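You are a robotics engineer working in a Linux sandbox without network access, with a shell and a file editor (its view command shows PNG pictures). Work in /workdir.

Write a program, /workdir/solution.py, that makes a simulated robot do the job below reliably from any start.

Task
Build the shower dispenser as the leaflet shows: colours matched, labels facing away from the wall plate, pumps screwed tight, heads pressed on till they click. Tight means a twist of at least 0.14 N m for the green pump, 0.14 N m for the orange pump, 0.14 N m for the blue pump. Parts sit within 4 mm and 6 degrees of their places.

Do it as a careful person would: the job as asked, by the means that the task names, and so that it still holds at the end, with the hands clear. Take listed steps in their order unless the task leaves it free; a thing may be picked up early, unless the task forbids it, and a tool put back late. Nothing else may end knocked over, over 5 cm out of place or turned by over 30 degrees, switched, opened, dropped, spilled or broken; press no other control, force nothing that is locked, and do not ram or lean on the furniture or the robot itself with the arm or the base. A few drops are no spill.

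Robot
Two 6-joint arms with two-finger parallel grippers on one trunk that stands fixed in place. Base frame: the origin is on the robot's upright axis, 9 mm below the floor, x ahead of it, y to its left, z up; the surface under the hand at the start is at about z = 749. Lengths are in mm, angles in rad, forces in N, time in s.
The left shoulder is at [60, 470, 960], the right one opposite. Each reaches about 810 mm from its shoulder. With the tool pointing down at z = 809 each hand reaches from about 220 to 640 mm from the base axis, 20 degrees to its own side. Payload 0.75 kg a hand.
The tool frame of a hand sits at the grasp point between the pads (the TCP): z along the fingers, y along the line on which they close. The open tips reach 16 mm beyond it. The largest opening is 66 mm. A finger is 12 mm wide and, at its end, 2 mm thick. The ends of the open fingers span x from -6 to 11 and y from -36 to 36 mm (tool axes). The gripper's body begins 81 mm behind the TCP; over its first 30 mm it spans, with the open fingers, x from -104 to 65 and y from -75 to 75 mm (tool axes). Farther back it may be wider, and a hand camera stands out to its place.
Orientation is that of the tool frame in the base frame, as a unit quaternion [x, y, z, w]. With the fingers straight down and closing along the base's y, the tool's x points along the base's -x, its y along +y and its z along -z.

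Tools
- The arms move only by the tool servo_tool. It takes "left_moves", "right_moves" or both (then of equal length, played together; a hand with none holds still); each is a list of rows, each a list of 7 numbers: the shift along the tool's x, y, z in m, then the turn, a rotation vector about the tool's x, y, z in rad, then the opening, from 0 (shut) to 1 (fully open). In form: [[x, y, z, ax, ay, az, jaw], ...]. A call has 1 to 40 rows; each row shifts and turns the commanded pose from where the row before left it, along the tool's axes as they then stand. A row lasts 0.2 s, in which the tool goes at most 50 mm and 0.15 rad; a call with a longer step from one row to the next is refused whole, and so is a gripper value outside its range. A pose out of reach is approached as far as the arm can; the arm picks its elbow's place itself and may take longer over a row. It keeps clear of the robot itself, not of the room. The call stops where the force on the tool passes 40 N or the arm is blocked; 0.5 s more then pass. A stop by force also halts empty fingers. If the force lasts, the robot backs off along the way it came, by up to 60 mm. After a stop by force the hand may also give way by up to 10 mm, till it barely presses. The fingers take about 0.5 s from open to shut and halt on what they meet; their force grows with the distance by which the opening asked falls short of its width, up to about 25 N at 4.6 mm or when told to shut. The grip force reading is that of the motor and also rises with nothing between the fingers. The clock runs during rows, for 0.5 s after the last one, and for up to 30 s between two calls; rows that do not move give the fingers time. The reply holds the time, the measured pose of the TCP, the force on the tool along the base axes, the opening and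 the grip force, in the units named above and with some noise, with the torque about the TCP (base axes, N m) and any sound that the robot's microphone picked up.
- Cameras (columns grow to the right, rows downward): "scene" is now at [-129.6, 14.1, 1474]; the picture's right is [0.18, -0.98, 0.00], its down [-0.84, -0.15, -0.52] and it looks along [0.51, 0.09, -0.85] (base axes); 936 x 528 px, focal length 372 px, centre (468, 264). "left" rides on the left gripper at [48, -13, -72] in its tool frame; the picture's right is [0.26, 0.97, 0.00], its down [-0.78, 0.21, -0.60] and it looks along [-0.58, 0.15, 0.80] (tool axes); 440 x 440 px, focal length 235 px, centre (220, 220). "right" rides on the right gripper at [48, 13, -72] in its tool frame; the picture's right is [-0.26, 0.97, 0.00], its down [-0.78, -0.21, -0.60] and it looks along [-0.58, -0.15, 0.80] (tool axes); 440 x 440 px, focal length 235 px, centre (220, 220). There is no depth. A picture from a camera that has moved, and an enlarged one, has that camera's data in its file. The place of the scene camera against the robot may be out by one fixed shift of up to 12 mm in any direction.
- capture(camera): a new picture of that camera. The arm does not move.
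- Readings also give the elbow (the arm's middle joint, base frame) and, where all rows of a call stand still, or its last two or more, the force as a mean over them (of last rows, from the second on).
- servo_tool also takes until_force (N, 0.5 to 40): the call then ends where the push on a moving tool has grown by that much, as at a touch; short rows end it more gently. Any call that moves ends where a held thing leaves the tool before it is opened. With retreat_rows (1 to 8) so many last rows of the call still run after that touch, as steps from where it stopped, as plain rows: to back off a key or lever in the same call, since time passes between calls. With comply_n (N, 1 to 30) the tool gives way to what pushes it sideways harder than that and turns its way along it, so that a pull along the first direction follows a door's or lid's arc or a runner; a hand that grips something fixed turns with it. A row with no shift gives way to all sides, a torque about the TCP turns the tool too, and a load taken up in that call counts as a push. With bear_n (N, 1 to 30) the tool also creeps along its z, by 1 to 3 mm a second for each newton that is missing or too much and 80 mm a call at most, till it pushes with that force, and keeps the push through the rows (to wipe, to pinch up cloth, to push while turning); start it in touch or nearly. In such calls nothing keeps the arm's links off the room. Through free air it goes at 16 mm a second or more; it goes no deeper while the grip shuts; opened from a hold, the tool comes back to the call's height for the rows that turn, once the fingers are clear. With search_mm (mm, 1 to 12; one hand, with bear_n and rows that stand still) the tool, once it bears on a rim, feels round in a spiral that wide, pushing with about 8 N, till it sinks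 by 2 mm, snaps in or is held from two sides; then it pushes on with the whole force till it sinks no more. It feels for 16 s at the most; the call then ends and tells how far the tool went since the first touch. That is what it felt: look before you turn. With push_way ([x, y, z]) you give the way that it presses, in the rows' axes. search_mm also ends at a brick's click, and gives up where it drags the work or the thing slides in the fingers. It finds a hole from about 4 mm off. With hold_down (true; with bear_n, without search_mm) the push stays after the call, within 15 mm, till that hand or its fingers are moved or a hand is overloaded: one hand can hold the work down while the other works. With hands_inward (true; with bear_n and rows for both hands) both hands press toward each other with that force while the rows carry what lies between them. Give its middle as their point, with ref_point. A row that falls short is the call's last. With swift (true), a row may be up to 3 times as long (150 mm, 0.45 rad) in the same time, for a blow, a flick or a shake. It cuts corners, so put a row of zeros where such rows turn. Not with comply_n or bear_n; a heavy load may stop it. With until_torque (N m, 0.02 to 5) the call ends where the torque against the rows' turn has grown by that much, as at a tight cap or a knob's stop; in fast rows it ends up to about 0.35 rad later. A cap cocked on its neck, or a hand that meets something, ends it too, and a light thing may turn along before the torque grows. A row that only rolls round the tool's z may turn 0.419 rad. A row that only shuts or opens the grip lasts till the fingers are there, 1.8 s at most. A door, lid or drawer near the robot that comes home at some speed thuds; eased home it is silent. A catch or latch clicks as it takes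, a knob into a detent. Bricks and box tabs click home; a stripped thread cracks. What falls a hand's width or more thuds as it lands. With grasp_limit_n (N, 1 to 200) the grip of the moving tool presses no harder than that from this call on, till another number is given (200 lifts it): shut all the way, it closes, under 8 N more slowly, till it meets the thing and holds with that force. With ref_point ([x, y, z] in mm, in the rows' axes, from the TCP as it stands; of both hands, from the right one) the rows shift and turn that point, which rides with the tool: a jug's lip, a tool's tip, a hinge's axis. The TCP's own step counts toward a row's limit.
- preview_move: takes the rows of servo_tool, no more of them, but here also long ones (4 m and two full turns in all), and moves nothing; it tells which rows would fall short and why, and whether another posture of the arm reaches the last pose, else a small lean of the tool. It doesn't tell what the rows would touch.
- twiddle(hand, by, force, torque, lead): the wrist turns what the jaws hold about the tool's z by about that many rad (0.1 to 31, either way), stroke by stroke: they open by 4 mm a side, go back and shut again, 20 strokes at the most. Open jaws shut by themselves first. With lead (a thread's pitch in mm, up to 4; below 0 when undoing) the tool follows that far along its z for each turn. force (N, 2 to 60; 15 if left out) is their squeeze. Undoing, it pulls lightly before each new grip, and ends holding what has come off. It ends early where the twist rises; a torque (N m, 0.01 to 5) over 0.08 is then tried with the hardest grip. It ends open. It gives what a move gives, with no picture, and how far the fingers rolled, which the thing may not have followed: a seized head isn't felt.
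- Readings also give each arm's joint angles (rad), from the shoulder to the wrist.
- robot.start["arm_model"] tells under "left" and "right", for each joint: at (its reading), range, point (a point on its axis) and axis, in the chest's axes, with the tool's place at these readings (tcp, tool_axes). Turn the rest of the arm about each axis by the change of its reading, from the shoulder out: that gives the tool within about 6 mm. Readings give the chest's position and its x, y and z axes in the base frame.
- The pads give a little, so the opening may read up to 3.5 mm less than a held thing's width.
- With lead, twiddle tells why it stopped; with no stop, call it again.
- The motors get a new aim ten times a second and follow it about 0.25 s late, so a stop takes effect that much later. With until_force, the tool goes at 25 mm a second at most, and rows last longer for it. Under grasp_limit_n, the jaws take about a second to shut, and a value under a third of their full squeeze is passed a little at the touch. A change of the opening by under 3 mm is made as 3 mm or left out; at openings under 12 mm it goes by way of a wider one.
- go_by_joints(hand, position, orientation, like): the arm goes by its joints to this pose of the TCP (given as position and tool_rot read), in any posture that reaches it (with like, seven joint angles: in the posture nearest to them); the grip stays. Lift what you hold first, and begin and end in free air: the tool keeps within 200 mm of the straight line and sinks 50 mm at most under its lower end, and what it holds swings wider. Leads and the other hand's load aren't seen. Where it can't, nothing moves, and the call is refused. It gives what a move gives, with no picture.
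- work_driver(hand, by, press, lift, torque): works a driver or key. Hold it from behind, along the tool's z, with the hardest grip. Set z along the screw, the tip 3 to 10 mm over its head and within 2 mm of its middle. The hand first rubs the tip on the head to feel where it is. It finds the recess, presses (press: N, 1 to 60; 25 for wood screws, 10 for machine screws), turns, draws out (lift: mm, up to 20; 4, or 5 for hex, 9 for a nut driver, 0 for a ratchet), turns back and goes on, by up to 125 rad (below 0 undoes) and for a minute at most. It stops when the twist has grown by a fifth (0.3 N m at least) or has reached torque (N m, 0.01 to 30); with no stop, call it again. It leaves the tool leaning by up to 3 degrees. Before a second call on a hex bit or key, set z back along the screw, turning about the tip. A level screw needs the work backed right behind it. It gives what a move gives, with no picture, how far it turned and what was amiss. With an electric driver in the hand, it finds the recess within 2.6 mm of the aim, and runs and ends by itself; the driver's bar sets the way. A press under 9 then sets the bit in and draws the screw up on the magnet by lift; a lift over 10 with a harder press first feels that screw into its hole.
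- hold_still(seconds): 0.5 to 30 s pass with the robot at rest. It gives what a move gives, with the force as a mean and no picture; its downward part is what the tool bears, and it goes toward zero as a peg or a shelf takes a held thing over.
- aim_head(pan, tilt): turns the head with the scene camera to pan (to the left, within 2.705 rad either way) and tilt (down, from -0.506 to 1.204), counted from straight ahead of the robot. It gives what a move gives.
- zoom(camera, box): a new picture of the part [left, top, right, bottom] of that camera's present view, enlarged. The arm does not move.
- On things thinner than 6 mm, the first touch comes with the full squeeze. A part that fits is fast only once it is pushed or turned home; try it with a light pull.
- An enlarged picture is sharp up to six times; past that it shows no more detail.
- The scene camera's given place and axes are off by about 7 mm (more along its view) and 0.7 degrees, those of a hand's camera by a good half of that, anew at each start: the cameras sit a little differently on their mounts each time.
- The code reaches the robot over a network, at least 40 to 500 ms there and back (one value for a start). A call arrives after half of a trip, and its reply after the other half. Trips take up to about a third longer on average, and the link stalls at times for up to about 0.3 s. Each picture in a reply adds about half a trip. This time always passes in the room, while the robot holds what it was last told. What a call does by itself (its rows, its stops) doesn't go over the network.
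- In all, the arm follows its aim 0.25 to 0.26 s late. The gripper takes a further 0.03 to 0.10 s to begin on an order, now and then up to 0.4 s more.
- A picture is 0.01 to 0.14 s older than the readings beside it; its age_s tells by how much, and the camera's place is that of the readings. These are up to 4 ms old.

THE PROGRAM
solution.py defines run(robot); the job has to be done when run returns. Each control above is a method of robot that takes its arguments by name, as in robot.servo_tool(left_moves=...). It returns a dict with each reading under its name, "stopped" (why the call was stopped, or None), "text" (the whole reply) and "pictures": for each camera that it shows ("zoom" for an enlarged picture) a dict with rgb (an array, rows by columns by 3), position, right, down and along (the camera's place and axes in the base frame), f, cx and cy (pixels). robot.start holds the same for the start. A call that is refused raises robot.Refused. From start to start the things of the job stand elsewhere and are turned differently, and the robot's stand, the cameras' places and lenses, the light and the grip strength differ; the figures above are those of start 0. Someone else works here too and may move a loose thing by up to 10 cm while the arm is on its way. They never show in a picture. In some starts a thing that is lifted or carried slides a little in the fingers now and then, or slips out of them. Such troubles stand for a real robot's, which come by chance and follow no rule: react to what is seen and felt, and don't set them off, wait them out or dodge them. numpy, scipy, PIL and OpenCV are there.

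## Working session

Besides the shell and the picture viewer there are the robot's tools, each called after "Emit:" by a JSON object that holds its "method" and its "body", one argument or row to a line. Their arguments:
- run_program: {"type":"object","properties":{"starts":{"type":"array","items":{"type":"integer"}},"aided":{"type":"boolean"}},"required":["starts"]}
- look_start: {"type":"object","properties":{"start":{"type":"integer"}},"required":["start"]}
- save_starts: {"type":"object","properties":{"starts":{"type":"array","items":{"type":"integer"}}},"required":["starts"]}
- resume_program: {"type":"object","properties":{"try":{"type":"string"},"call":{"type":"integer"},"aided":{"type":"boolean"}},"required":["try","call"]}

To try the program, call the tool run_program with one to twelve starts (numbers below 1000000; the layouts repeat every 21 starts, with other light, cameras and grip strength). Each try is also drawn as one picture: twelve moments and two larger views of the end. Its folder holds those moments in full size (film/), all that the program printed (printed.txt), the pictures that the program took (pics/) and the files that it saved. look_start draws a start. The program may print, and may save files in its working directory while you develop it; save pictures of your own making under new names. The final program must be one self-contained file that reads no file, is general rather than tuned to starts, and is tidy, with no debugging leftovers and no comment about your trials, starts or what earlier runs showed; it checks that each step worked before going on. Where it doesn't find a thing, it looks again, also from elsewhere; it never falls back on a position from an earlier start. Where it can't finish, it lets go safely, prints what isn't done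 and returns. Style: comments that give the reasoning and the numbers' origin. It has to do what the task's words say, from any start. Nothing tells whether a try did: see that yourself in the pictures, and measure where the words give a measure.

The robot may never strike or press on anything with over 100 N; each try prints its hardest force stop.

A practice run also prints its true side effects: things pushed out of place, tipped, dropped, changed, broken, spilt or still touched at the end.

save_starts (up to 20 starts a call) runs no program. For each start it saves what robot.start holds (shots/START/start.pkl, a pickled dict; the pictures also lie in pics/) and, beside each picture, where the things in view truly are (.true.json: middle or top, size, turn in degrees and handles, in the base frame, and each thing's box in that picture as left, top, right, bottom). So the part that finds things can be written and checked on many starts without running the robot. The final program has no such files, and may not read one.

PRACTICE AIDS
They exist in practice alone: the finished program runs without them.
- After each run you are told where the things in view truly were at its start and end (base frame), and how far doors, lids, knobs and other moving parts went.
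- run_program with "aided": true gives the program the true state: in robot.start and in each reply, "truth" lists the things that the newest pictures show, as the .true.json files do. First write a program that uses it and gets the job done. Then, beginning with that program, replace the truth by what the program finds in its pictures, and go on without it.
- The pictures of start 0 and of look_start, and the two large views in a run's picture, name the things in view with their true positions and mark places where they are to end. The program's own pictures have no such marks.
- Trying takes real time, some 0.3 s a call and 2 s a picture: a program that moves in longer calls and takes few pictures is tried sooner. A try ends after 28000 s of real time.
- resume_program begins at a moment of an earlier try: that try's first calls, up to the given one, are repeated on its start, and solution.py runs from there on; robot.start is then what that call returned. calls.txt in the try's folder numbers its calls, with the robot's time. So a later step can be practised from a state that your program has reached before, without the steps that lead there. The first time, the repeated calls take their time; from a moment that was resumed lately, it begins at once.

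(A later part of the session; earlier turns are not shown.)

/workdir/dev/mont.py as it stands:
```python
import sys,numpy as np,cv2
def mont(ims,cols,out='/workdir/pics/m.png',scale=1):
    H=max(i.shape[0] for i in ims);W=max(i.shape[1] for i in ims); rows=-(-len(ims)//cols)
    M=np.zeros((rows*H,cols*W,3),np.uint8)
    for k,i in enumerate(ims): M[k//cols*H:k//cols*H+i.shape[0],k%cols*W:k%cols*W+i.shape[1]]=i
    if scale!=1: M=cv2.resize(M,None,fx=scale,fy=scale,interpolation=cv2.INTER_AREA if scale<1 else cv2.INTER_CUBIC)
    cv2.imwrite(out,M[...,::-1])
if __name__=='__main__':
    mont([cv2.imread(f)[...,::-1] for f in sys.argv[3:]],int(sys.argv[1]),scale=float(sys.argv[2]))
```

```bash
cd /workdir && cat src/80_handler.py src/90_job.py dev/hook.py dev/build.py dev/e1.py
```

```text
# ---------------------------------------------------------------------------------------------
# Finding, taking and putting parts
# ---------------------------------------------------------------------------------------------

READY = 75.0  # the hand looks at a part from this far back before it takes it, and after it has let go


def facing(arm, waist, radius, height, tilt=0.0, swing=0.0, roll=0.0):
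    """Joint angles with the tool at a radius from the shoulder, tilted outwards from straight down."""
    tool = (shift(60, -470 * arm.side, height) @ turn("z", arm.side * waist) @ shift(x=radius)
            @ turn("z", arm.side * swing) @ turn("y", np.pi - tilt) @ turn("z", arm.side * roll))
    return joints_for(arm.side, tool)


class Handler:
    """Finds parts, takes them and puts them down, one arm at a time."""

    def __init__(self, robot):
        self.robot, self.kalman = robot, Filter()
        self.sight = Sight(robot, self.kalman)
        self.parts, self.table = self.sight.parts, self.sight.table
        self.arms = [Arm(robot, self.kalman, name) for name in ("left", "right")]
        self.room = Room(self.sight, self.arms)

    def park(self, arm):
        """Takes the arm out to its own side, clear of the work and of the scene camera's view."""
        parked = facing(arm, -0.62, 295, 1060)
        if abs(arm.q - parked)[:3].max() > 0.1:
            arm.move(self.room.route(arm, parked), FAST)

    def travel(self, arm, q):
        for other in self.arms:
            if other is not arm:
                self.park(other)
        arm.move(self.room.route(arm, np.clip(q, JOINT_LOW, JOINT_HIGH)), FAST)

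    def settle(self, arm, tool, within=0.7, point=(0, 0, 0)):
        """Moves straight to a pose, and corrects until a point of the tool is that close across the table."""
        for _ in range(4):
            arm.move(arm.line_to(tool), SLOW)
            miss = carry(arm.model.pose, point) - carry(tool, point)
            if np.linalg.norm(miss * (1, 1, 0.4), axis=-1).max() < within:
                break

    def look(self, arm, touched=(), close_on=None):
        """Brings the map up to date with a picture from the hand. Returns it, and the verdict on each part."""
        picture = self.sight.picture(arm.camera, close_on)
        verdicts = {}
        for part in sorted(self.sight.known(), key=lambda part: part in touched):
            stirs = (GRIPPED, SLIPPED) if part.holder else (TOUCHED if part in touched else STILL, MOVED)
            verdicts[part] = self.sight.follow(arm.camera, picture, part, stirs)
        trace("look", self, arm, verdicts)
        return picture, verdicts

    def survey(self):
        """Looks the whole table over with the scene camera, for parts that are new or have moved."""
        for arm in self.arms:
            self.park(arm)
        sight = self.sight
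        if sight.scene is None:
            sight.aim_scene_camera()
        picture = sight.panorama()
        verdicts = {part: part.known and sight.follow(sight.scene, picture, part) for part in self.parts.values()}
        # A part that is half hidden is found once the thing in front of it is in the map.
        for part in 2 * list(self.parts.values()):
            if not verdicts[part] and sight.find(sight.scene, picture, part):
                verdicts[part] = True
        for part, verdict in verdicts.items():
            part.known = verdict is not False
        trace("look", self, None, verdicts)

    def calibrate(self, arm):
        """Looks at the table in five unlike postures, which sorts out the errors of the arm and its camera."""
        height = self.table.pose[2, 3] + 215
        for waist, radius, tilt, swing, roll in ((0.2, 340, 0, 0, -0.3), (0.95, 430, 0.25, -0.9, 1.3),
                                                 (0.7, 520, 0, 0, 2.6), (0.6, 590, 0.55, 0.8, -0.4),
                                                 (0.15, 470, 0.1, 0, -1.9)):
            self.travel(arm, facing(arm, waist, radius, height, tilt, swing, roll))
            picture, _ = self.look(arm)
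            for part in self.parts.values():
                if not part.known:
                    self.sight.find(arm.camera, picture, part)

    def view(self, points, distance, shunned=(), arms=None):
        """Takes a hand to where its camera sees most of these points, away from the shunned eyes. Returns the arm."""
        middle, options = points.mean(0), []
        attitudes = np.array([turn("z", a) @ turn("y", np.pi - tilt) @ turn("z", roll)
                              for a, tilt, roll in grid(full_circle(12), (0.1, 0.45, 0.8), full_circle(8))])
        for arm in arms or self.arms:
            # The middle is to show above the fingertips, a quarter of the way down the picture.
            tools = attitudes.copy()
            tools[:, :3, 3] = middle - tools[:, :3, :3] @ carry(arm.camera.local, distance * unit(np.array([0, -0.35, 1])))
            q = arm.model.solve(tools)
            costs = strain(q) + 0.5 * np.linalg.norm((q - arm.q) * (2, 1, 1, 1, 1, 0.6), axis=1)
            options += [(costs[k], arm, tools[k]) for k in np.flatnonzero(within_range(q))]
        balls, items, best = hand_balls(FULL_OPENING), self.room.items(), (np.inf, None, None)
        for cost, arm, tool in sorted(options, key=lambda option: option[0]):
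            eye, centres = tool @ arm.camera.local, carry(tool, balls[:, :3])
            cost += sum(6 * np.exp(-np.linalg.norm(eye[:3, 3] - old) / (0.5 * distance)) for old in shunned)
            if (cost < best[0] and (centres[:, 2] - balls[:, 3]).min() > self.table.pose[2, 3] + 25
                    and clearance(items, centres, balls[:, 3]) > 25):
                seen = arm.camera.framed(carry(inverse(eye), points)) & self.sight.unhidden(eye[:3, 3], points)
                best = min(best, (cost + 10 * (1 - seen.mean()), arm, tool), key=lambda option: option[0])
        _, arm, tool = best
        if arm is None:
            raise Setback("no hand can get a view")
        arm.jaw = FULL_OPENING
        self.travel(arm, arm.model.solve(tool))
        return arm

    def confirm(self, arm, part):
        """Looks for the part where the hand expects it, and failing that all over the picture."""
        picture, verdicts = self.look(arm, [part])
        if verdicts[part] or self.look(arm, [part], carry(part.pose, part.shape.corners * 1.5))[1][part]:
            return True
        if not self.sight.find(arm.camera, picture, part, any_rest=True):
            raise Setback(f"the {part.name} is not where it was")
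        return False

    def pick(self, part, goals, travel=LIFT):
        """Takes the part with the arm and grasp that best get it to one of the goals, and lifts it."""
        seen = False
        for _ in range(6):
            planner = Planner(self.room, part, goals, grasps_for(part.kind))
            poses = equivalents(part, part.pose)
            tools = poses[:, None] @ planner.tools
            costs = planner.costs(Place(part, np.eye(4), travel))
            # Once the hand is there, it keeps its grasp unless another is much better.
            costs += [(2 if seen else 0.2) * np.linalg.norm(arm.model.solve(backed_off(tools, READY)) - arm.q, axis=-1)
                      for arm in self.arms]
            number, choice, _ = planner.cheapest(costs.min(1))
            arm, grasp, spin = self.arms[number], planner.grasps[choice], costs[number, :, choice].argmin()
            tool = tools[spin, choice]
            ready = np.clip(arm.model.solve(backed_off(tool, READY)), JOINT_LOW, JOINT_HIGH)
            trace("plan", self, part, arm, grasp, tool, costs[number, spin, choice])
            if seen and abs(ready - arm.q).max() < 0.15:
                break
            arm.jaw = FULL_OPENING
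            self.travel(arm, ready)
            seen = self.confirm(arm, part)
        else:
            raise Setback(f"the {part.name} does not keep still")

        self.kalman.redefine(part.slot, adjoint(inverse(poses[spin]) @ part.pose) @ part.rows)
        part.local = poses[spin]
        arm.jaw = grasp.opening
        self.settle(arm, backed_off(tool, 36 if part.kind in ("bottle", "bracket") else 24), 2)
        arm.move(arm.line_to(backed_off(tool, 8)), SLOW)
        arm.move(arm.line_to(tool), CREEP, touching=True)
        arm.set_jaw(0)
        trace("gripped", self, part, arm, grasp)
        if not max(grasp.width - 5, 0.3) < arm.opening < grasp.width + 3:
            arm.set_jaw(grasp.opening)
            arm.move(arm.line_to(backed_off(tool, READY)), SLOW)
            raise Setback(f"the fingers missed the {part.name}")
        self.kalman.hand_over(part, arm.model)
        self.kalman.loosen([part], part.pivot, GRIPPED)
        arm.held = part
        arm.move(arm.line_to(shift(z=travel + 15) @ tool), SLOW)
        self.check_grip(arm)
        return arm

    def check_grip(self, arm, touched=(), close_on=None):
        """Sees how the part sits in the fingers, and that it still does."""
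        verdicts = self.look(arm, touched, close_on)[1]
        if verdicts[arm.held] is False:
            raise Setback(f"the {arm.held.name} has slipped")
        return verdicts

    def bring(self, part, goals, travel=LIFT):
        """Gets the part to just above one of the goals. Returns the arm that holds it, and the place."""
        for _ in range(5):
            arm = self.pick(part, goals, travel)
            number, held = self.arms.index(arm), Grasp(inverse(part.local), arm.opening, 0)
            planner = Planner(self.room, part, goals, [held, *grasps_for(part.kind)])
            first_costs = np.full((2, len(planner.grasps)), np.inf)
            first_costs[number, 0] = 0
            chosen = planner.cheapest(first_costs)[2]
            wanted = equivalents(part, chosen.pose)[planner.costs(chosen)[number, :, 0].argmin()]
            place = Place(chosen.base, inverse(chosen.base.pose) @ wanted, chosen.travel)
            trace("bring", self, part, arm, place, chosen in goals)
            self.travel(arm, arm.model.solve(self.above(arm, place, place.travel + 25)))
            if chosen in goals:
                return arm, place
            self.set_down(arm, place)
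            travel = LIFT
        raise Setback(f"the {part.name} gets no nearer to its place")

    @staticmethod
    def above(arm, place, height):
        """The tool's pose with its load this high above a place."""
        return shift(z=height) @ place.pose @ inverse(arm.held.local)

    def set_down(self, arm, place):
        """Stands the held part on the table."""
        part = arm.held
        self.check_grip(arm)
        self.settle(arm, self.above(arm, place, 10), 2, carry(part.local, part.shape.corners))
        arm.move(arm.line_to(self.above(arm, place, -1)), CREEP, touching=True)
        self.release(arm)
        self.sight.lay(part, part.rests[0], FLAT)
        self.withdraw(arm)
        self.confirm(arm, part)

    def release(self, arm):
        part, arm.held = arm.held, None
        self.kalman.hand_over(part, None)
        self.kalman.loosen([part], part.pivot, [1.5, 1.5, 3, 0.04, 0.04, 0.03])
        arm.set_jaw(arm.opening + SPARE_OPENING)

    @staticmethod
    def withdraw(arm):
        arm.move(arm.line_to(backed_off(arm.model.pose, READY)), SLOW)

# ---------------------------------------------------------------------------------------------
# The job
# ---------------------------------------------------------------------------------------------

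class Builder(Handler):

    def work_places(self):
        """Places for the bracket at which one hand can point straight down over every pocket."""
        bracket = self.parts["bracket", METAL]
        poses = np.array([shift(x, y) @ turn("z", a)
                          for x, y, a in grid(np.arange(280, 560, 20), np.arange(-440, 441, 20), full_circle(24))])
        pockets = placed_balls(poses, np.array([(x, 0, 0) for x in STATION.values()]))
        radii = np.array([np.linalg.norm(pockets - (60, y, 0), axis=-1) for y in (470, -470)])
        near, far = radii.max(2).min(0), radii.max(2).max(0)
        keep = (near < 500) & (radii.min((0, 2)) > 300)
        poses, cost = poses[keep], (np.maximum(far - 700, 0) / 40)[keep]
        skin = placed_balls(self.table.pose @ poses, grid(np.linspace(-118, 118, 9), (-32, 0, 32), (10,)))
        gaps = np.minimum(clearance(self.room.items(bracket), skin, 25) + 25, self.sight.inside_rim(skin).min(1) - 40)
        cost = cost + 8 * np.exp(-(gaps - 20) / 15)
        return [Place(self.table, poses[k], cost=cost[k]) for k in np.argsort(cost)[:20] if gaps[k] > 15]

    def build(self):
        self.survey()
        self.room.fence_off_leaflet()
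        for arm in self.arms[::-1]:
            self.calibrate(arm)
        trace("stage", self, "calibrated")
        bracket = self.parts["bracket", METAL]
        self.set_down(*self.bring(bracket, self.work_places()))
        trace("stage", self, "bracket")
        for colour, x in STATION.items():
            bottle = self.parts["bottle", colour]
            arm, place = self.bring(bottle, [Place(bracket, shift(x, -1, FLOOR), 35)])
            self.check_grip(arm, [bracket])
            foot = carry(bottle.local, bottle.shape.corners[::2])
            self.settle(arm, self.above(arm, place, 38), 1, foot)
            arm.move(arm.line_to(self.above(arm, place, -1)), CREEP, touching=True)
            self.release(arm)
            self.withdraw(arm)
            self.look(arm, [bottle, bracket])
            trace("stage", self, bottle.name)


def run(robot):
    Builder(robot).build()

# ---- dev hooks ----
import pickle, time, traceback, os
np.set_printoptions(precision=1, suppress=True, linewidth=200)
_D = dict(calls=0, pics=0, log=[], fits=[], truth={}, t=0, fl=[])
_COL = {'shampoo':1,'conditioner':2,'body':3,'green':1,'orange':2,'blue':3,'dispenser':METAL,'neck':METAL}
_F = None
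def say(*a):
    global _F
    if _F is None: _F = open('trace.txt', 'w', buffering=1)
    print('%3d %5.0f' % (_D['calls'], _D['t']), *a, file=_F)
def _deg(v): return np.r_[v[:3], np.degrees(v[3:])]
def _nm(p): return (p.name[0] if p.material <= 3 else '') + p.kind[:2]
class _Logged:
    def __init__(s, robot): s._r = robot; s.start = robot.start; s.Refused = robot.Refused
    def __getstate__(s): return {'x': 1}
    def __setstate__(s, d): pass
    def __getattr__(s, n):
        if n.startswith('_'): raise AttributeError(n)
        def f(**k):
            _D['calls'] += 1
            r = getattr(s._r, n)(**k); _D['t'] = r.get('t', _D['t'])
            for t in r.get('truth', []) or []:
                w = t['name'].split()
                if w[-1] != 'leaflet': _D['truth'][w[-1], _COL[w[0]]] = dict(t, call=_D['calls'])
            _D['log'].append((n, k, {a: b for a, b in r.items() if a != 'pictures'}))
            extra = [l for l in r['text'].split('\n') if not l.startswith(('t:', 'left_', 'right_', 'chest', 'head pan', 'left joints', 'right joints'))]
            if n not in ('capture', 'zoom') and (extra or r['stopped']): say('   <', n, r['stopped'], extra)
            return r
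        return f
def trace(kind, *a):
    if kind == 'raw':
        pic, bal, f, c, fg = a; pic.id = '%03d' % _D['calls']; os.makedirs('bal', exist_ok=True)
        cv2.imwrite('bal/%s.png' % pic.id, np.clip(bal * 120 + .5, 0, 255).astype(np.uint8), [cv2.IMWRITE_PNG_COMPRESSION, 1]); pic.args = (f, c, fg)
    elif kind in ('follow', 'found'):
        cam, pic, part, fit = a
        if fit.seen > 0:
            names = {id(p.shape): k for k, p in _D['H'].parts.items()}
            _D['fits'].append(dict(kind=kind, pic=pic.id, args=pic.args, cam=cam.name, part=(part.kind, part.material), guess=fit.guess, cov=fit.covariance, pose=fit.pose, held=part.holder is not None,
                quality=fit.quality, seen=fit.seen, surprise=fit.surprise, campose=cam.pose, q=cam.holder.q if cam.holder else None, others=[(names.get(id(s)), T) for s, T in fit.others]))
            if fit.seen > 40: _D['fl'].append('%s%s:%.2f' % ('+' if kind == 'found' else '', _nm(part), fit.quality) + ('!%.0f' % fit.surprise if fit.surprise > 12 else ''))
    elif kind == 'look':
        H, arm, v = a
        say('  look', arm.name[0] if arm else 's', ' '.join(_D['fl']), *(['LOST', [_nm(p) for p in v if v[p] is False]] if False in v.values() else []), *(['in hand', _deg(to_twist(inverse(_D['G']) @ inverse(arm.held.local)))] if arm and arm.held else [])); _D['fl'].clear()
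    elif kind == 'play':
        arm, q, r, touching = a; qr = np.delete(r[arm.name + '_joint angles'], 2); A = chain(arm.side, q)[2]; B = chain(arm.side, qr)[2]
        _D['log'][-1][2].update(want=q, aim=arm.aim.copy(), way=arm.way.copy(), touching=touching)
        say('    mv', arm.name[0], 'T' if touching else ' ', B[:3, 3].round(0), 'miss', B[:3, 3] - A[:3, 3], ((qr - q) * 1e3).round().astype(int), 'F', np.round(r[arm.name + '_ft_force']).astype(int), 'op', r[arm.name + '_opening'])
    elif kind == 'plan':
        H, part, arm, g, tool, c = a
        say(' plan', part.name, arm.name, 'w', g.width, 'at', tool[:3, 3], 'tilt %.0f' % np.degrees(np.pi - lean(tool)), 'q', arm.model.solve(tool), 'cost %.1f' % c)
    elif kind == 'gripped':
        H, part, arm, g = a; _D['G'] = g.tool; say(' gripped', part.name, arm.opening, 'of', g.width, 'force', arm.reply[arm.name + '_gripper_force'])
    elif kind == 'bring':
        H, part, arm, place, goal = a; say(' bring', part.name, 'GOAL' if goal else 'relay', place.pose[:3, 3], '%.0f' % np.degrees(heading(place.pose)))
    elif kind == 'stage':
        H, name = a; say('STAGE', name, 'cpu %.0f' % time.process_time()); 
        try: pickle.dump(_dump(H), open('state_%03d.pkl' % _D['calls'], 'wb'))
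        except Exception as e: say('no state', e)
    elif kind == 'say': say(' ', *a)
def _dump(o, memo=None):
    import io
    class P(pickle.Pickler):
        def persistent_id(s, x):
            if isinstance(x, _Logged): return 'robot'
            if isinstance(x, type) and globals().get(x.__name__) is x and x.__name__ != 'Rotation': return x.__name__
            for n in ('DECK', 'LEAFLET'):
                if x is globals()[n]: return n
    b = io.BytesIO(); P(b).dump(o); return b.getvalue()
def _load(path, robot):
    import io
    class U(pickle.Unpickler):
        def persistent_load(s, n): return robot if n == 'robot' else globals()[n]
    return U(io.BytesIO(pickle.load(open(path, 'rb')))).load()
_init = Handler.__init__
def _init2(s, robot): _D['H'] = s; _init(s, robot)
Handler.__init__ = _init2
_run = run
def run(robot):
    robot = _Logged(robot)
    try: (globals().get('experiment') or _run)(robot)
    except Exception: say(traceback.format_exc()); print(traceback.format_exc()[-700:])
    finally: pickle.dump(dict(log=_D['log'], fits=_D['fits']), open('log.pkl', 'wb'))

def resume(robot, path):
    H = _load('/workdir/runs/' + path, robot); _D['H'] = H; _D['calls'] = int(path[-7:-4]); _D['G'] = np.eye(4)
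    for p, q in zip(H.parts.values(), make_parts(Filter()).values()): p.shape = q.shape
    return H
"""build.py [final | experiment-file]"""
import sys,glob,re
s=''.join(open(f).read().rstrip('\n')+'\n\n' for f in sorted(glob.glob('/workdir/src/*.py')))
s=re.sub(r'\n{4,}','\n\n\n',s).rstrip('\n')+'\n'
if sys.argv[1:]==['final']:
    s=re.sub(r'^ *trace\(.*\)\n','',s,flags=re.M)
else:
    s+=open('/workdir/dev/hook.py').read()
    for f in sys.argv[1:]: s+=open(f).read()
compile(s,'solution.py','exec'); open('/workdir/solution.py','w').write(s); print(len(s.split('\n')),'lines')
def experiment(robot):
    H=Builder(robot); H.survey(); H.room.fence_off_leaflet()
    for a in H.arms[::-1]: H.calibrate(a)
    for key,n,d in ((('bracket',METAL),12,210),(('plate',METAL),7,200),(('bottle',ORANGE),6,190),(('collar',BLUE),4,140),(('pump',ORANGE),7,160),(('head',GREEN),5,140),(('rack',WHITE),7,260)):
        p=H.parts[key]; eyes=[]
        for k in range(n):
            pts=carry(p.pose,p.shape.skin[::max(1,len(p.shape.skin)//60)])
            a=H.view(pts,d,eyes); eyes.append(a.camera.pose[:3,3])
            H.look(a); H.look(a,close_on=carry(p.pose,p.anchor+(p.shape.corners-p.shape.middle)*(.4 if p.shape.reach>60 else 1.1)))
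```

```bash
cd /workdir; cat dev/ba2.py dev/lib.py dev/show.py dev/crop.py dev/t6.py; ls runs shots | head -80
```

```text
from lib import *
from scipy.spatial import cKDTree
def bracket(d):
    s = Shape(6); F=d['floor']; W=d['wall']; RIM=d['rim']; LIP=d['lip']
    s.box((-118, -32, 0), (118, W, F), METAL, edges=False)
    s.box((-118, W, 0), (118, 32, 70), METAL, edges=False)
    s.line((-118, -32, F), (118, -32, F))
    s.rectangle(-118, W, 118, 32, 70)
    for x in (-118, 118):
        s.line((x, -32, F), (x, W, F)); s.line((x, W, F), (x, W, 70))
    for colour, x in STATION.items():
        for hx,hy,t,z0,z1 in ((d['ix'],d['iy'],d['t'],F,RIM),(d['ox']-.5,d['oy']-.5,.5,RIM,LIP)):
            x0, x1, y0, y1 = x-hx-t,x+hx+t,d['cy']-hy-t,d['cy']+hy+t
            for a, b in (((x0, y0), (x1, y0 + t)), ((x0, y1 - t), (x1, y1)), ((x0, y0), (x0 + t, y1)), ((x1 - t, y0), (x1, y1))):
                s.box((*a, z0), (*b, z1), METAL, edges=False)
        s.rectangle(x0,y0,x1,y1,LIP); s.rectangle(x-d['ix'],d['cy']-d['iy'],x+d['ix'],d['cy']+d['iy'],RIM)
        y0=d['cy']-d['iy']-d['t']
        s.box((x - d['tw'], y0 - 0.1, d['t0']), (x + d['tw'], y0, d['t1']), colour)
    return s.finish()
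def bottle(d,c):
    s = Shape(5)
    s.box((-26, -d['y'], 0), (26, d['y'], d['sh']), c, rounding=d['r'])
    s.drum(d['n'], d['sh'], 145, c, bore=d['b'], rims=(False, True))
    s.box((-d['lw'], -d['y']-.1, d['l0']), (d['lw'], -d['y'], d['l1']), WHITE)
    return s.finish()
def plate(d):
    s = Shape(6)
    for (x0, x1), x in zip(((-108, -37), (-37, 37), (37, 108)), (-d['p'],0,d['p'])):
        s.box((x0, -d['y'], 12), (x1, d['y'], 16), METAL, hole=(x, d['h']), edges=False)
    for y in (-d['y'], d['y']-2.5): s.box((-108, y, 0), (108, y + 2.5, 12), METAL, edges=False)
    s.rectangle(-108, -d['y'], 108, d['y'], 16)
    return s.finish()
def collar(d,c):
    s = Shape(3); s.drum(d['r'], 0, d['h'], c, bore=d['b']); return s.finish()
def pump(d,c):
    s = Shape(3)
    s.drum(d['r'], 0, d['ct'], c, rounding=1)
    s.drum(d['nr'], d['ct'], d['nt'], WHITE)
    s.drum(d['sr'], d['nt'], d['st'], WHITE, rounding=0.7, rims=(False, True))
    s.drum(d['br'], -18, 0, WHITE, rims=(False, False))
    s.drum(d['tr'], d['te'], -31, WHITE, rounding=1, rims=(True, False))
    return s.finish()
def head(d,c):
    s = Shape(2.5); s.drum(d['r'], 0, d['h'], c, rounding=d['ro'])
    s.box((-d['w'], -d['l'], d['z0']), (d['w'], -9, d['z1']), c, rounding=1.5); return s.finish()
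def rack(d):
    s = Shape(7); X,Y,H=d['x'],d['y'],d['h']
    for (x0, x1), x in zip(((-X, -30), (-30, 30), (30, X)), (-d['p'], 0, d['p'])):
        s.box((x0, -Y, H-4), (x1, Y, H), WHITE, hole=(x, d['r']), edges=False)
    for x in (-X,X-5): s.box((x, -Y, 0), (x + 5, Y, H-4), WHITE, edges=False)
    s.rectangle(-X, -Y, X, Y, H); return s.finish()
M={'bracket':(bracket,dict(floor=3,wall=29,rim=33,lip=35.5,ix=27.3,iy=24.5,t=3,ox=30,oy=27.3,cy=-1,tw=20,t0=10.6,t1=22.6)),
'bottle':(bottle,dict(y=23,sh=115,r=4,n=12,b=8.3,lw=22,l0=39.5,l1=105.5)),'plate':(plate,dict(p=75,y=27,h=13.4)),'collar':(collar,dict(r=19,h=9,b=12.7)),
'pump':(pump,dict(r=17,ct=20,nr=7,nt=30.5,sr=3.8,st=39.5,br=7,tr=2.5,te=-111.5)),'head':(head,dict(r=11,h=18,ro=1,w=4,l=34,z0=11.5,z1=17.5)),'rack':(rack,dict(x=91,y=25,h=120,p=60,r=9))}
if __name__=='__main__':
  data=[load(r) for r in sys.argv[2:]]
  for kind in sys.argv[1].split(','):
    fn,d=M[kind]; names=list(d); obs=[]
    for run,D in data:
        F={(f['pic'],f['part']):f for f in D['fits'] if f['part'][0]==kind and f['cam']!='scene' and f['quality']>.3 and f['seen']>(60 if kind!='bracket' else 100) and f['args'][0]>(1.2 if kind not in('rack',) else .7)*np.linalg.norm(carry(f['pose'],SHAPES[f['part']].middle))}
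        obs+=[dict(f,P=load_pic(run,f),T=f['pose']) for f in F.values()]
    obs=sorted(obs,key=lambda f:-f['seen']*f['args'][0])[:60]
    mk=lambda d,c: fn(d,c) if c<=3 else fn(d)
    for it in range(8):
        cols={f['part'][1] for f in obs}; S0={c:mk(d,c) for c in cols}; S1={c:[mk({**d,n:d[n]+1e-3},c) for n in names] for c in cols}
        A=np.eye(len(names))*1.; b=np.zeros(len(names)); tot=[]; w0=[3,2.5,2,1.7,1.4,1.2,1.2,1.2][it]
        for f in obs:
            c=f['part'][1]; oth=others_of(f); o=Outline(f['P'],S0[c],f['T'],oth)
            if len(o)<15: continue
            J=np.zeros((len(o),len(names)))
            for j,s1 in enumerate(S1[c]):
                pts=carry(f['T'],s1.points); tg=s1.tangents@f['T'][:3,:3].T; gz=np.clip(1-(s1.radii/np.linalg.norm(pts,axis=1))**2,.01,1)[:,None]
                px=f['P'].pixels(pts*gz+unit(np.cross(tg,pts))*s1.radii[:,None]*np.sqrt(gz)); dd,ix=cKDTree(px).query(o.pixels); J[:,j]=((px[ix]-o.pixels)*o.normals).sum(1)*(dd<.1)/1e-3
            noise=np.hypot(.45,.15*o.scale); off,st=o.steps(int(2*w0*noise.mean())+2); off=off/noise[:,None]
            R=(o.normals[...,None]*o.motion).sum(1)/noise[:,None]; J/=noise[:,None]
            m=st*np.exp(-(off/w0)**2/2); tg=(m*off).sum(1)/(m.sum(1)+1e-9); w=np.maximum(o.trust,.6)*m.sum(1)/(m.sum(1)+.1); tot.append(w.sum()/np.maximum(o.trust,.6)[o.uncovered()|(w>.3)].sum()); w/=1+w.sum()/40
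            Pi=np.linalg.inv(f['cov']*2+np.diag([.5]*3+[1e-5]*3)); tw=to_twist(inverse(f['guess'])@f['T'])
            Hpp=np.linalg.inv((R.T*w)@R+Pi); Hpd=(R.T*w)@J; gp=(R.T*w)@tg-Pi@tw
            A+=(J.T*w)@J-Hpd.T@Hpp@Hpd; b+=(J.T*w)@tg-Hpd.T@Hpp@gp; f['bk']=(Hpp,Hpd,gp)
        dl=np.linalg.solve(A,b)*1.3
        for f in obs:
            if 'bk' in f: Hpp,Hpd,gp=f.pop('bk'); f['T']=f['T']@from_twist(Hpp@(gp-Hpd@dl))
        for n,v in zip(names,dl): d[n]+=v
    print(kind,len(obs),'q %.2f'%np.nanmean(tot),' '.join('%s=%.2f(%.2f)'%(n,d[n],sg) for n,sg in zip(names,np.sqrt(np.diag(np.linalg.inv(A))))))
    ims=[]
    for f in obs[:24:4]:
        im=to_im(f['P'],1.4); draw(im,f['P'],mk(d,f['part'][1]),f['T'],others_of(f),1.4); ims.append(im)
    mont(ims,3,out=f'pics/ba_{kind}.png')
import glob,sys,pickle,time,types
sys.path.insert(0,'/workdir/dev')
from mont import mont
TR=[]
def trace(*a):
    if a[0]=='raw': a[1].bal=a[2]
    else: TR.append(a)
for _f in sorted(glob.glob('/workdir/src/*.py')): exec(compile(open(_f).read(),_f,'exec'))
np.set_printoptions(precision=1,suppress=True,linewidth=200)
COL={'shampoo':1,'conditioner':2,'body':3,'green':1,'orange':2,'blue':3,'dispenser':METAL,'neck':METAL}
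def tkey(t):
    w=t['name'].split(); return w[-1],(WHITE if w[-1]=='leaflet' else COL[w[0]])
def terr(part,t):
    T=part.pose; c=carry(T,part.shape.middle); return np.r_[c-t['centre'],0 if part.round else (np.degrees(heading(T))-t['yaw']+(90 if part.kind=='plate' else 180))%(180 if part.kind=='plate' else 360)-(90 if part.kind=='plate' else 180),np.degrees(lean(T))-t['tilt']]
def rgb_of(pic):
    L,G,O,B,_=pic.signals; l=np.exp(L); g=l+G*2/3; r=g+O; b=l+B*2/3
    return np.clip(255*(np.clip(np.dstack([r,g,b])-.04,0,9)*[.56,.54,.49])**.8,0,255).astype(np.uint8)
def overlay(sight,cam,pic,sc=1,parts=None):
    im=to_im(pic,sc)
    for p in parts or sight.known():
        o=Outline(pic,p.shape,inverse(cam.pose)@p.pose,sight._others(cam,p))
        for u,v in (o.pixels+.5)*sc-.5: cv2.circle(im,(int(round(u*8)),int(round(v*8))),6,(255,0,255),-1,cv2.LINE_AA,3)
    return im
class Replay:
    def __init__(s,log): s.log=log; s.i=0; s.start=log[0][2]
    def __getattr__(s,n):
        def f(**k):
            while s.log[s.i][0]!=n: s.i+=1
            s.i+=1; return s.log[s.i-1][2]
        return f

SHAPES={k:p.shape for k,p in make_parts(Filter()).items()}
def load(run):
    run=sorted(glob.glob(f'/workdir/runs/*{run}'))[-1]; return run,pickle.load(open(run+'/log.pkl','rb'))
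def load_pic(run,f):
    bal=cv2.imread(f"{run}/bal/{f['pic']}.png").astype(np.float32)/120; a=f['args']
    if len(a)==2 and f.get('cam','scene')!='scene': a=(*a,FG[f['cam']])
    p=Picture(bal,*a); p.bal=bal; return p
_st=pickle.load(open('/workdir/shots/0/start.pkl','rb'))
FG={h:Arm(types.SimpleNamespace(start=_st,capture=lambda camera:_st),Filter(),h).camera.fingers(66) for h in('left','right')}
def others_of(f): return [(SHAPES[k] if k else DECK,T) for k,T in f['others']]
def draw(im,pic,shape,T,others,sc):
    o=Outline(pic,shape,T,others)
    if len(o)==0: return
    off,st=o.steps(3); noise=np.hypot(.45,.15*o.scale)[:,None]; m=(st*np.exp(-(off/noise/1.2)**2/2)).sum(1); w=m/(m+.1); unc=o.uncovered()
    for (u,v),a,b in zip((o.pixels+.5)*sc-.5,w,unc): cv2.circle(im,(int(round(u*8)),int(round(v*8))),7,(255,255,0) if a>.5 else (255,0,255) if b else (90,90,90),-1,cv2.LINE_AA,3)
def to_im(pic,sc): return cv2.resize(np.clip(255*(pic.bal*[.56,.54,.49])**.8,0,255).astype(np.uint8),None,fx=sc,fy=sc,interpolation=cv2.INTER_CUBIC)
"""show.py run scale cols pic... ; prefix r = refit with present code, p = plain"""
from lib import *
run,D=load(sys.argv[1]); sc=float(sys.argv[2]); ims=[]
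for a in sys.argv[4:]:
    n='%03d'%int(a.lstrip('rp')); F={f['part']:f for f in D['fits'] if f['pic']==n}
    pic=load_pic(run,next(iter(F.values())) if F else dict(pic=n,args=(1,(0,0)))); im=to_im(pic,sc)
    for k,f in F.items():
        if a[0]=='p': break
        T=f['pose']
        if a[0]=='r':
            fit=Fit(pic,SHAPES[k],f['guess'],f['cov'],others_of(f)); T=fit.pose; print(n,k,'%.2f -> %.2f'%(f['quality'],fit.quality),'seen %.0f sur %.0f'%(fit.seen,fit.surprise))
        draw(im,pic,SHAPES[k],T,others_of(f),sc)
    cv2.putText(im,n,(4,16),0,.6,(255,0,0),2); ims.append(im)
mont(ims,int(sys.argv[3]))
"""crop.py run cols kind pic... : enlarged refits of one kind of part"""
from lib import *
run,D=load(sys.argv[1]); ims=[]
for a in sys.argv[4:]:
    n='%03d'%int(a); F={f['part']:f for f in D['fits'] if f['pic']==n and f['part'][0] in sys.argv[3] and f['seen']>30}
    for k,f in F.items():
        pic=load_pic(run,f); fit=Fit(pic,SHAPES[k],f['guess'],f['cov'],others_of(f)); T=fit.pose
        c=np.clip(pic.pixels(carry(T,SHAPES[k].corners)),0,pic.size); lo=np.maximum(c.min(0)-4,0); sc=min(12,round(440/((c.max(0)+4-lo).max()),1))
        im=to_im(pic,sc); draw(im,pic,SHAPES[k],T,others_of(f),sc); u,v=(lo*sc).astype(int); im=im[v:v+440,u:u+440].copy()
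        cv2.putText(im,'%s %.2f>%.2f c%.2f'%(n,f['quality'],fit.quality,fit._colour_agreement()),(4,16),0,.6,(255,0,0),2); ims.append(im)
mont(ims,int(sys.argv[2]))
from lib import *
ims=[]
for run in sys.argv[1:]:
    L=pickle.load(open(f'runs/{run}/log.pkl','rb')); TR.clear(); t0=time.time()
    S=Sight(Replay(L),Filter()); S.aim_scene_camera(); pic=S.panorama()
    for p in S.parts.values(): S.find(S.scene,pic,p)
    truth={tkey(t):t for e in L for t in e[2].get('truth',[])}
    print(run,'time %.1f'%(time.time()-t0),'table',S.table.pose[2,3].round(1),truth['bracket',METAL]['foot_top_z'][0])
    e0=np.median([terr(p,truth[k]) for k,p in S.parts.items() if p.known and k in truth],0); print('   common',e0)
    for k,p in S.parts.items():
        q=sorted([round(float(a[4].quality),2) for a in TR if a[0]=='find' and a[3] is p],reverse=True)
        e=terr(p,truth[k])-e0 if p.known and k in truth else None
        if e is None or abs(e).max()>5 or q[0]<.7: print('  ',p.name,p.known,e,q[:5],p.pose[:3,3])
    im=overlay(S,S.scene,pic)
    cv2.polylines(im,[pic.pixels(carry(inverse(S.scene.pose),np.c_[S.table_rim,S.table_rim[:,0]*0+741])).astype(np.int32)],True,(255,255,0))
    cv2.polylines(im,[pic.pixels(carry(inverse(S.scene.pose),np.array([[170,-640,833],[170,640,833]]))).astype(np.int32)],False,(255,0,0))
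    ims.append(im)
mont(ims[:2],1,scale=.8)
runs:
002_start1
003_start1
004_start1
005_start0
005_start1
006_start1
006_start5
007_start12
007_start14
007_start2
007_start3
007_start4
007_start9
008_start0
008_start1
009_start11
009_start6

shots:
0
1
10
11
12
13
14
15
16
17
18
19
2
3
4
5
6
7
8
9
```

View /workdir/start0/pics/000_scene.png

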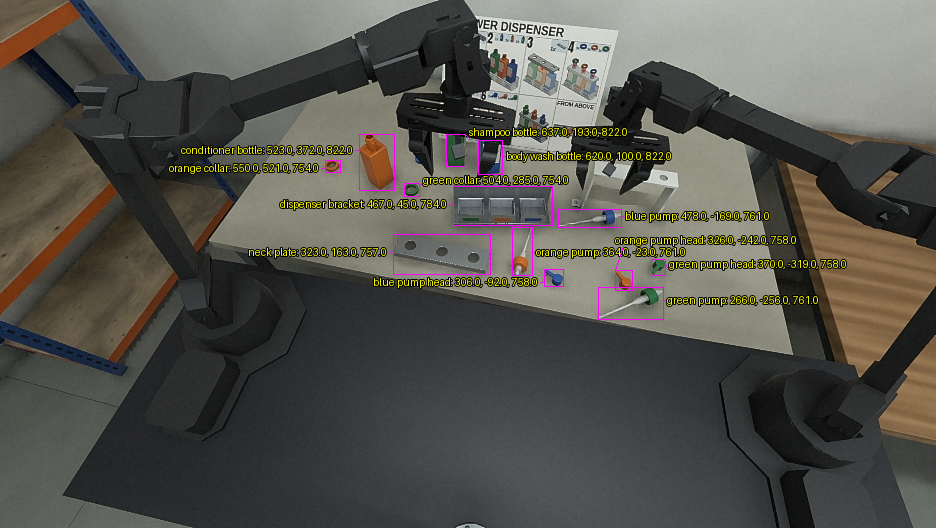

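```bash
cd /workdir && ls pics runs/008_start0 runs/008_start0/film; cat runs/008_start0/trace.txt | cut -c1-170 | sed -n 30,140p
```

```text
pics:
ba_bottle.png
ba_bracket.png
ba_collar.png
ba_head.png
ba_plate.png
ba_pump.png
ba_rack.png
m.png
m2.png

runs/008_start0:
bal
calls.txt
film
film.png
log.pkl
pics
printed.txt
solution.py
state_033.pkl
state_052.pkl
state_069.pkl
state_087.pkl
state_122.pkl
trace.txt

runs/008_start0/film:
00_0s.png
01_12s.png
02_37s.png
03_66s.png
04_84s.png
05_104s.png
06_117s.png
07_140s.png
08_157s.png
09_186s.png
10_213s.png
11_240s.png
 36    86     mv l   [499.  51. 842.] miss [ 1.7 -1.7  1.8] [ 0 -1 -2  2 -9  4] F [-7  6  4] op 16.3
 37    88     mv l   [494.  54. 837.] miss [-2.9  1.4 -3.3] [ 2  0  8 -4  3 -2] F [-7  6  2] op 16.3
 38    89     mv l   [498.  50. 844.] miss [ 0.9 -2.6  3.2] [  2   0 -10   1   1  -2] F [-1  0 -6] op 16.3
 39    90     mv l   [497.  54. 837.] miss [-0.   1.2 -3. ] [-2  2  6  3 -6 -2] F [ 18 -15  -3] op 16.3
 40    92     mv l   [498.  51. 811.] miss [ 0.3  2.6 -1.4] [-4  0  4  1  3 -6] F [-15  11   4] op 16.3
 41    93     mv l T [496.  47. 804.] miss [-1.7  0.3 -0.4] [ 1  0  1 -1  6 -1] F [-14  12   4] op 16.3
 42    95  gripped bracket 3.2 of 3 force 25.1
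 43    96     mv l   [495.  50. 829.] miss [ -2.8   2.8 -10.8] [ 1 11 12 -7 -4  1] F [  3  -2 -13] op 3.2
 44    96   look l br:0.64 opu:0.46 opu:0.61 in hand [ 0.5 -1.2  0.9 -0.1  2.   0.9]
 44    96  bring bracket GOAL [420.  200.  745.5] 90
 45   104     mv l   [382. 193. 849.] miss [0.1 0.1 5.6] [  1 -11  -2  -3  10   0] F [-4  4 -1] op 3.2
 46   104   look l obo:0.77 br:0.63 pl:0.71 gco:0.62 in hand [ 0.7 -0.4  0.3 -0.1  1.4  0.5]
 47   106     mv l   [383. 188. 808.] miss [ 1.7 -2.5  0.5] [-1  3 -9  5 -1 -5] F [-1  0  2] op 3.2
 48   108     mv l   [381. 192. 806.] miss [-1.1  0.7 -1.4] [ 1  1  5 -2 -3  5] F [ 13 -13 -10] op 3.2
 49   109     mv l T [383. 189. 799.] miss [ 0.8 -1.7  2.8] [ 3 -3 -6 -5  6  8] F [-7  5  4] op 3.2
 51   113     mv l   [384. 177. 876.] miss [ 0.4 -0.1  1.8] [ 2 -5  3 -5 -3 11] F [ 2  0 -8] op 16.2
 52   113   look l obo:0.39 obo:0.41 pl:0.71 gco:0.58 br:0.28 br:0.56
 52   113 STAGE bracket cpu 15
 52   113  plan green bottle left w 46 at [644.5 200.  846.2] tilt 30 q [ 0.5  0.9  1.  -0.4  0.9  0.9] cost 0.9
 53   117     mv l   [618. 187. 920.] miss [-0.6 -0.6 -0.3] [ 0  1 -2  5  3 -5] F [-17  10  -1] op 66.0
 54   117   look l bbo:0.72!19 bco:0.65 gbo:0.77
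 54   117  plan green bottle left w 46 at [643.7 203.4 845.6] tilt 30 q [ 0.5  0.9  1.  -0.4  0.9  0.9] cost 0.7
 55   120     mv l   [629. 190. 876.] miss [ 1.  -0.9 -3.7] [-1 11 -9  4 -1 -7] F [-17  10   1] op 59.0
 56   121     mv l   [629. 191. 883.] miss [1.1 0.5 3.4] [-1 -4 -1 -4  0  7] F [ 23 -14  -2] op 59.0
 57   123     mv l   [634. 190. 854.] miss [-1.4 -1.9  1. ] [ 3 -5  8  1 -6  4] F [-16  10   2] op 59.0
 58   124     mv l T [638. 192. 847.] miss [ 1.2 -0.6  1.4] [ 0  2 -9  2  3 -6] F [-19  11   1] op 59.0
 59   126  gripped green bottle 45.3 of 46 force 25.3
 60   127     mv l   [637. 193. 878.] miss [-0.2  0.1 -2. ] [ 0  1  4  0 -5 -5] F [ 4 -2 -9] op 45.3
 61   127   look l gbo:0.60 bbo:0.53 bbo:0.59 bco:0.70 in hand [-1.8 -0.3  0.4  0.3  0.1  0.5]
 61   127  bring green bottle GOAL [428.5 126.  748.4] 90
 62   132     mv l   [420. 119. 907.] miss [0.2 1.5 1.7] [-1 -2  0 -5  6  4] F [-16  20  -3] op 45.3
 63   132   look l gbo:0.72 pl:0.72 gco:0.46 gco:0.52 in hand [-4.5 -0.3 -2.7  0.2  2.8  0.4]
 64   134     mv l   [421. 117. 888.] miss [ 1.  -0.8 -0.3] [  0   8 -13  -1   6  -1] F [ 20 -23  -2] op 45.3
 65   136     mv l   [420. 118. 888.] miss [-0.   0.1 -0.7] [-1  0  2  1 -3  1] F [ 15 -20  -3] op 45.3
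 66   138     mv l T [419. 115. 852.] miss [ 0.1 -3.2  2.5] [  3   6 -20   1  11 -12] F [ 1 -2  5] op 45.3
 68   143     mv l   [420.  99. 922.] miss [0.5 0.  1. ] [-1 -2  0  0 -1  3] F [-15  20  -3] op 58.3
 69   143   look l pl:0.70 gbo:0.79 br:0.13 br:0.15 LOST ['br']
 69   143 STAGE green bottle cpu 16
 69   143  plan orange bottle left w 46 at [528.7 382.7 845.1] tilt 0 q [ 0.2  0.5  1.5  0.   1.  -0.4] cost 0.6
 70   149     mv l   [523. 369. 921.] miss [-1.6 -3.   0. ] [-2 -1  3 21  1 -8] F [ 1 -1  4] op 66.0
 71   149   look l br:0.43 br:0.49 gco:0.45 gco:0.45 oco:0.75 bco:0.47 bco:0.50 obo:0.79
 71   149  plan orange bottle left w 46 at [527.4 382.3 845.1] tilt 0 q [ 0.2  0.5  1.5  0.   1.  -0.4] cost 0.1
 72   151     mv l   [524. 373. 882.] miss [ 1.5  1.2 -0.6] [-3  4 -5 -2  0 -2] F [1 0 6] op 59.0
 73   153     mv l   [524. 371. 883.] miss [ 1.  -0.4  0.3] [ 0  2 -4  1  1  2] F [ 9  0 -3] op 59.0
 74   154     mv l   [522. 370. 853.] miss [-1.5 -1.9 -1.2] [ 4  0  5  1 -3 -4] F [ 0 -1  4] op 59.0
 75   156     mv l T [523. 374. 846.] miss [-0.3  1.9 -0.8] [-3  3 -3 -3  6 -2] F [-2  1  4] op 59.0
 76   157  gripped orange bottle 45.3 of 46 force 25.1
 77   159     mv l   [523. 370. 878.] miss [-0.4 -1.1 -3.8] [ 4 10 -3 -4  1 10] F [ 1 -1 -8] op 45.3
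 78   159   look l obo:0.68 gco:0.44 gco:0.43 oco:0.76 in hand [ 0.6 -0.3  1.5  0.2  0.6  0.1]
 78   159  bring orange bottle GOAL [429.1 200.9 748.5] 90
 79   164     mv l   [417. 192. 908.] miss [-3.1  3.6 -0.5] [ 1 -7 13 -9  6 -5] F [-8  6  1] op 45.3
 80   164   look l obo:0.47 obo:0.48 bbo:0.53 bbo:0.51 pl:0.66 gco:0.52 gco:0.51 br:0.61 in hand [ 0.8 -0.3  1.8  0.1  0.6  0.1]
 81   166     mv l   [423. 187. 890.] miss [ 3.4 -1.1  3. ] [-3 -3 -5  2 -8 -2] F [ 0 -2  5] op 45.3
 82   168     mv l   [421. 191. 887.] miss [ 1.1  2.3 -0.2] [-3  1 -2 -6  5  3] F [-1  2  3] op 45.3
 83   169     mv l   [419. 188. 886.] miss [-0.7  0.1 -1.3] [ 2  1  2 -3 -1  5] F [ 7 -5 -5] op 45.3
 84   171     mv l T [421. 188. 850.] miss [ 1.3 -0.3  2.4] [-3 -1 -7  5  7 -4] F [ 2 -2  5] op 45.3
 86   175     mv l   [421. 188. 922.] miss [ 1.  -0.2 -0.7] [-3  3 -2  4 -2  0] F [ 1  0 -8] op 58.3
 87   175   look l gbo:0.76 bbo:0.59 pl:0.63 gco:0.46 gco:0.45 obo:0.67 br:0.67
 87   175 STAGE orange bottle cpu 17
 87   175  plan blue bottle left w 46 at [630.5 107.2 845.9] tilt 45 q [ 0.4  0.9  1.   0.8  0.8 -1.2] cost 1.3
 88   180     mv l   [616. 130. 921.] miss [ 0.8  2.7 -0.8] [-6  0  5 11  1 -8] F [-9  4  2] op 66.0
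 89   180   look l bbo:0.79
 89   180  plan blue bottle left w 46 at [627.7 107.8 845.9] tilt 45 q [ 0.4  0.9  1.   0.8  0.8 -1.3] cost 1.2
 90   183     mv l   [616. 112. 884.] miss [-2.  -2.5 -1.4] [ 4  1  4  5 -2  2] F [-17   8   3] op 59.0
 91   184     mv l   [619. 112. 887.] miss [ 0.1 -2.2  1.7] [ 4  1 -8 -9  1  2] F [-3  0 -6] op 59.0
 92   186     mv l   [623. 106. 858.] miss [ 0.5  1.4 -1.5] [-3  2  2  3  0 -3] F [-17   8   4] op 59.0
 93   188     mv l T [624. 100. 852.] miss [ 0.5 -1.2  0.8] [ 1  2 -5  1  0  4] F [-18   9   4] op 59.0
 94   189  gripped blue bottle 45.3 of 46 force 25.3
 95   191     mv l   [623.  99. 884.] miss [ 0.3 -1.4 -2.6] [  3   9 -13 -13   3  20] F [ 3 -2 -9] op 45.3
 96   191   look l bbo:0.70 in hand [-1.5  0.   1.4 -0.8 -0.7 -0.6]
 96   191  bring blue bottle relay [470.  385.  744.9] 90
 98   204     mv l   [458. 383. 889.] miss [-2.5  4.7  2.8] [  0 -16  26 -19  -6   7] F [-10   6   2] op 45.3
 99   204   look l bbo:0.71 oco:0.74 in hand [-1.9  0.3  2.5 -1.3 -0.2 -1.3]
100   206     mv l   [462. 376. 854.] miss [ 3.7 -2.6  2.4] [  0  -1 -13   2  -1  -6] F [-10   6   3] op 45.3
101   207     mv l   [460. 379. 850.] miss [ 1.2  0.3 -0.6] [-3  4 -6  2  1 -1] F [ 2 -1  3] op 45.3
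102   209     mv l T [460. 378. 841.] miss [ 1.6 -0.4  1.1] [ 0  0 -5 -3  1 -4] F [ 2 -2  8] op 45.3
104   213     mv l   [461. 351. 907.] miss [ 0.4  0.2 -1.3] [ 0  7 -4 -1  4  2] F [ 5 -2 -6] op 58.3
105   213   look l oco:0.75 bbo:0.77
105   213  plan blue bottle left w 46 at [470.9 387.6 845. ] tilt 0 q [0.2 0.4 1.8 0.  0.9 1.8] cost 0.2
106   217     mv l   [462. 374. 920.] miss [-1.6 -1.8 -1.6] [ -3  -1   8  17  -5 -13] F [-1  1  5] op 66.0
107   217   look l br:0.73 oco:0.69 bbo:0.73
107   217  plan blue bottle left w 46 at [471.1 387.3 845.1] tilt 0 q [0.2 0.4 1.8 0.  0.9 1.8] cost 0.1
108   219     mv l   [467. 375. 884.] miss [2.6 0.4 1.5] [ -2   2 -10  -2   3   0] F [3 0 4] op 59.0
109   221     mv l   [464. 374. 882.] miss [-0.7 -0.9 -0.4] [2 1 0 0 1 2] F [16 -3 -2] op 59.0
110   222     mv l   [464. 373. 854.] miss [-0.5 -1.2 -0.1] [ 2 -1  3  2 -4 -1] F [1 0 5] op 59.0
111   224     mv l T [466. 376. 846.] miss [ 1.   1.4 -0.4] [-5  1  0  2 -4 -5] F [ 2 -2  5] op 59.0
112   225  gripped blue bottle 45.0 of 46 force 25.3
113   227     mv l   [463. 377. 879.] miss [-1.4  2.2 -2.6] [ -3  -1  11  -5 -10   0] F [ 1 -1 -9] op 45.0
114   227   look l bbo:0.63 in hand [-1.9 -0.5  1.2  0.6  0.3  0.8]
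114   227  bring blue bottle GOAL [433.4 275.4 749.2] 89
115   229     mv l   [425. 264. 914.] miss [ 1.  -0.7  3.9] [  2   2 -17  -5  21   2] F [ 3 -1 -8] op 45.0
116   229   look l bbo:0.61 pl:0.65 gco:0.54 gco:0.54 bco:0.62 in hand [-1.8 -0.5  1.3  0.7  0.3  1.1]
117   232     mv l   [424. 264. 887.] miss [ 0.5 -0.5 -0.9] [ 2  2  1 -2 -5  7] F [ 1 -1  4] op 45.0
118   233     mv l   [423. 265. 886.] miss [-0.6  0.5 -1.5] [-2  2  3  5 -1 -7] F [ 3 -2 -6] op 45.0
119   236     mv l T [424. 264. 851.] miss [ 0.4 -0.7  1.8] [ 0 -3 -2  4  2 -3] F [ 5 -1 14] op 45.0
121   240     mv l   [423. 264. 921.] miss [ 0.3  0.3 -2.4] [ -1   2   6   1 -10  -5] F [ 2 -1 -7] op 58.0
122   240   look l pl:0.64 gco:0.52 gco:0.53 bco:0.59 bbo:0.74
122   240 STAGE blue bottle cpu 20
```

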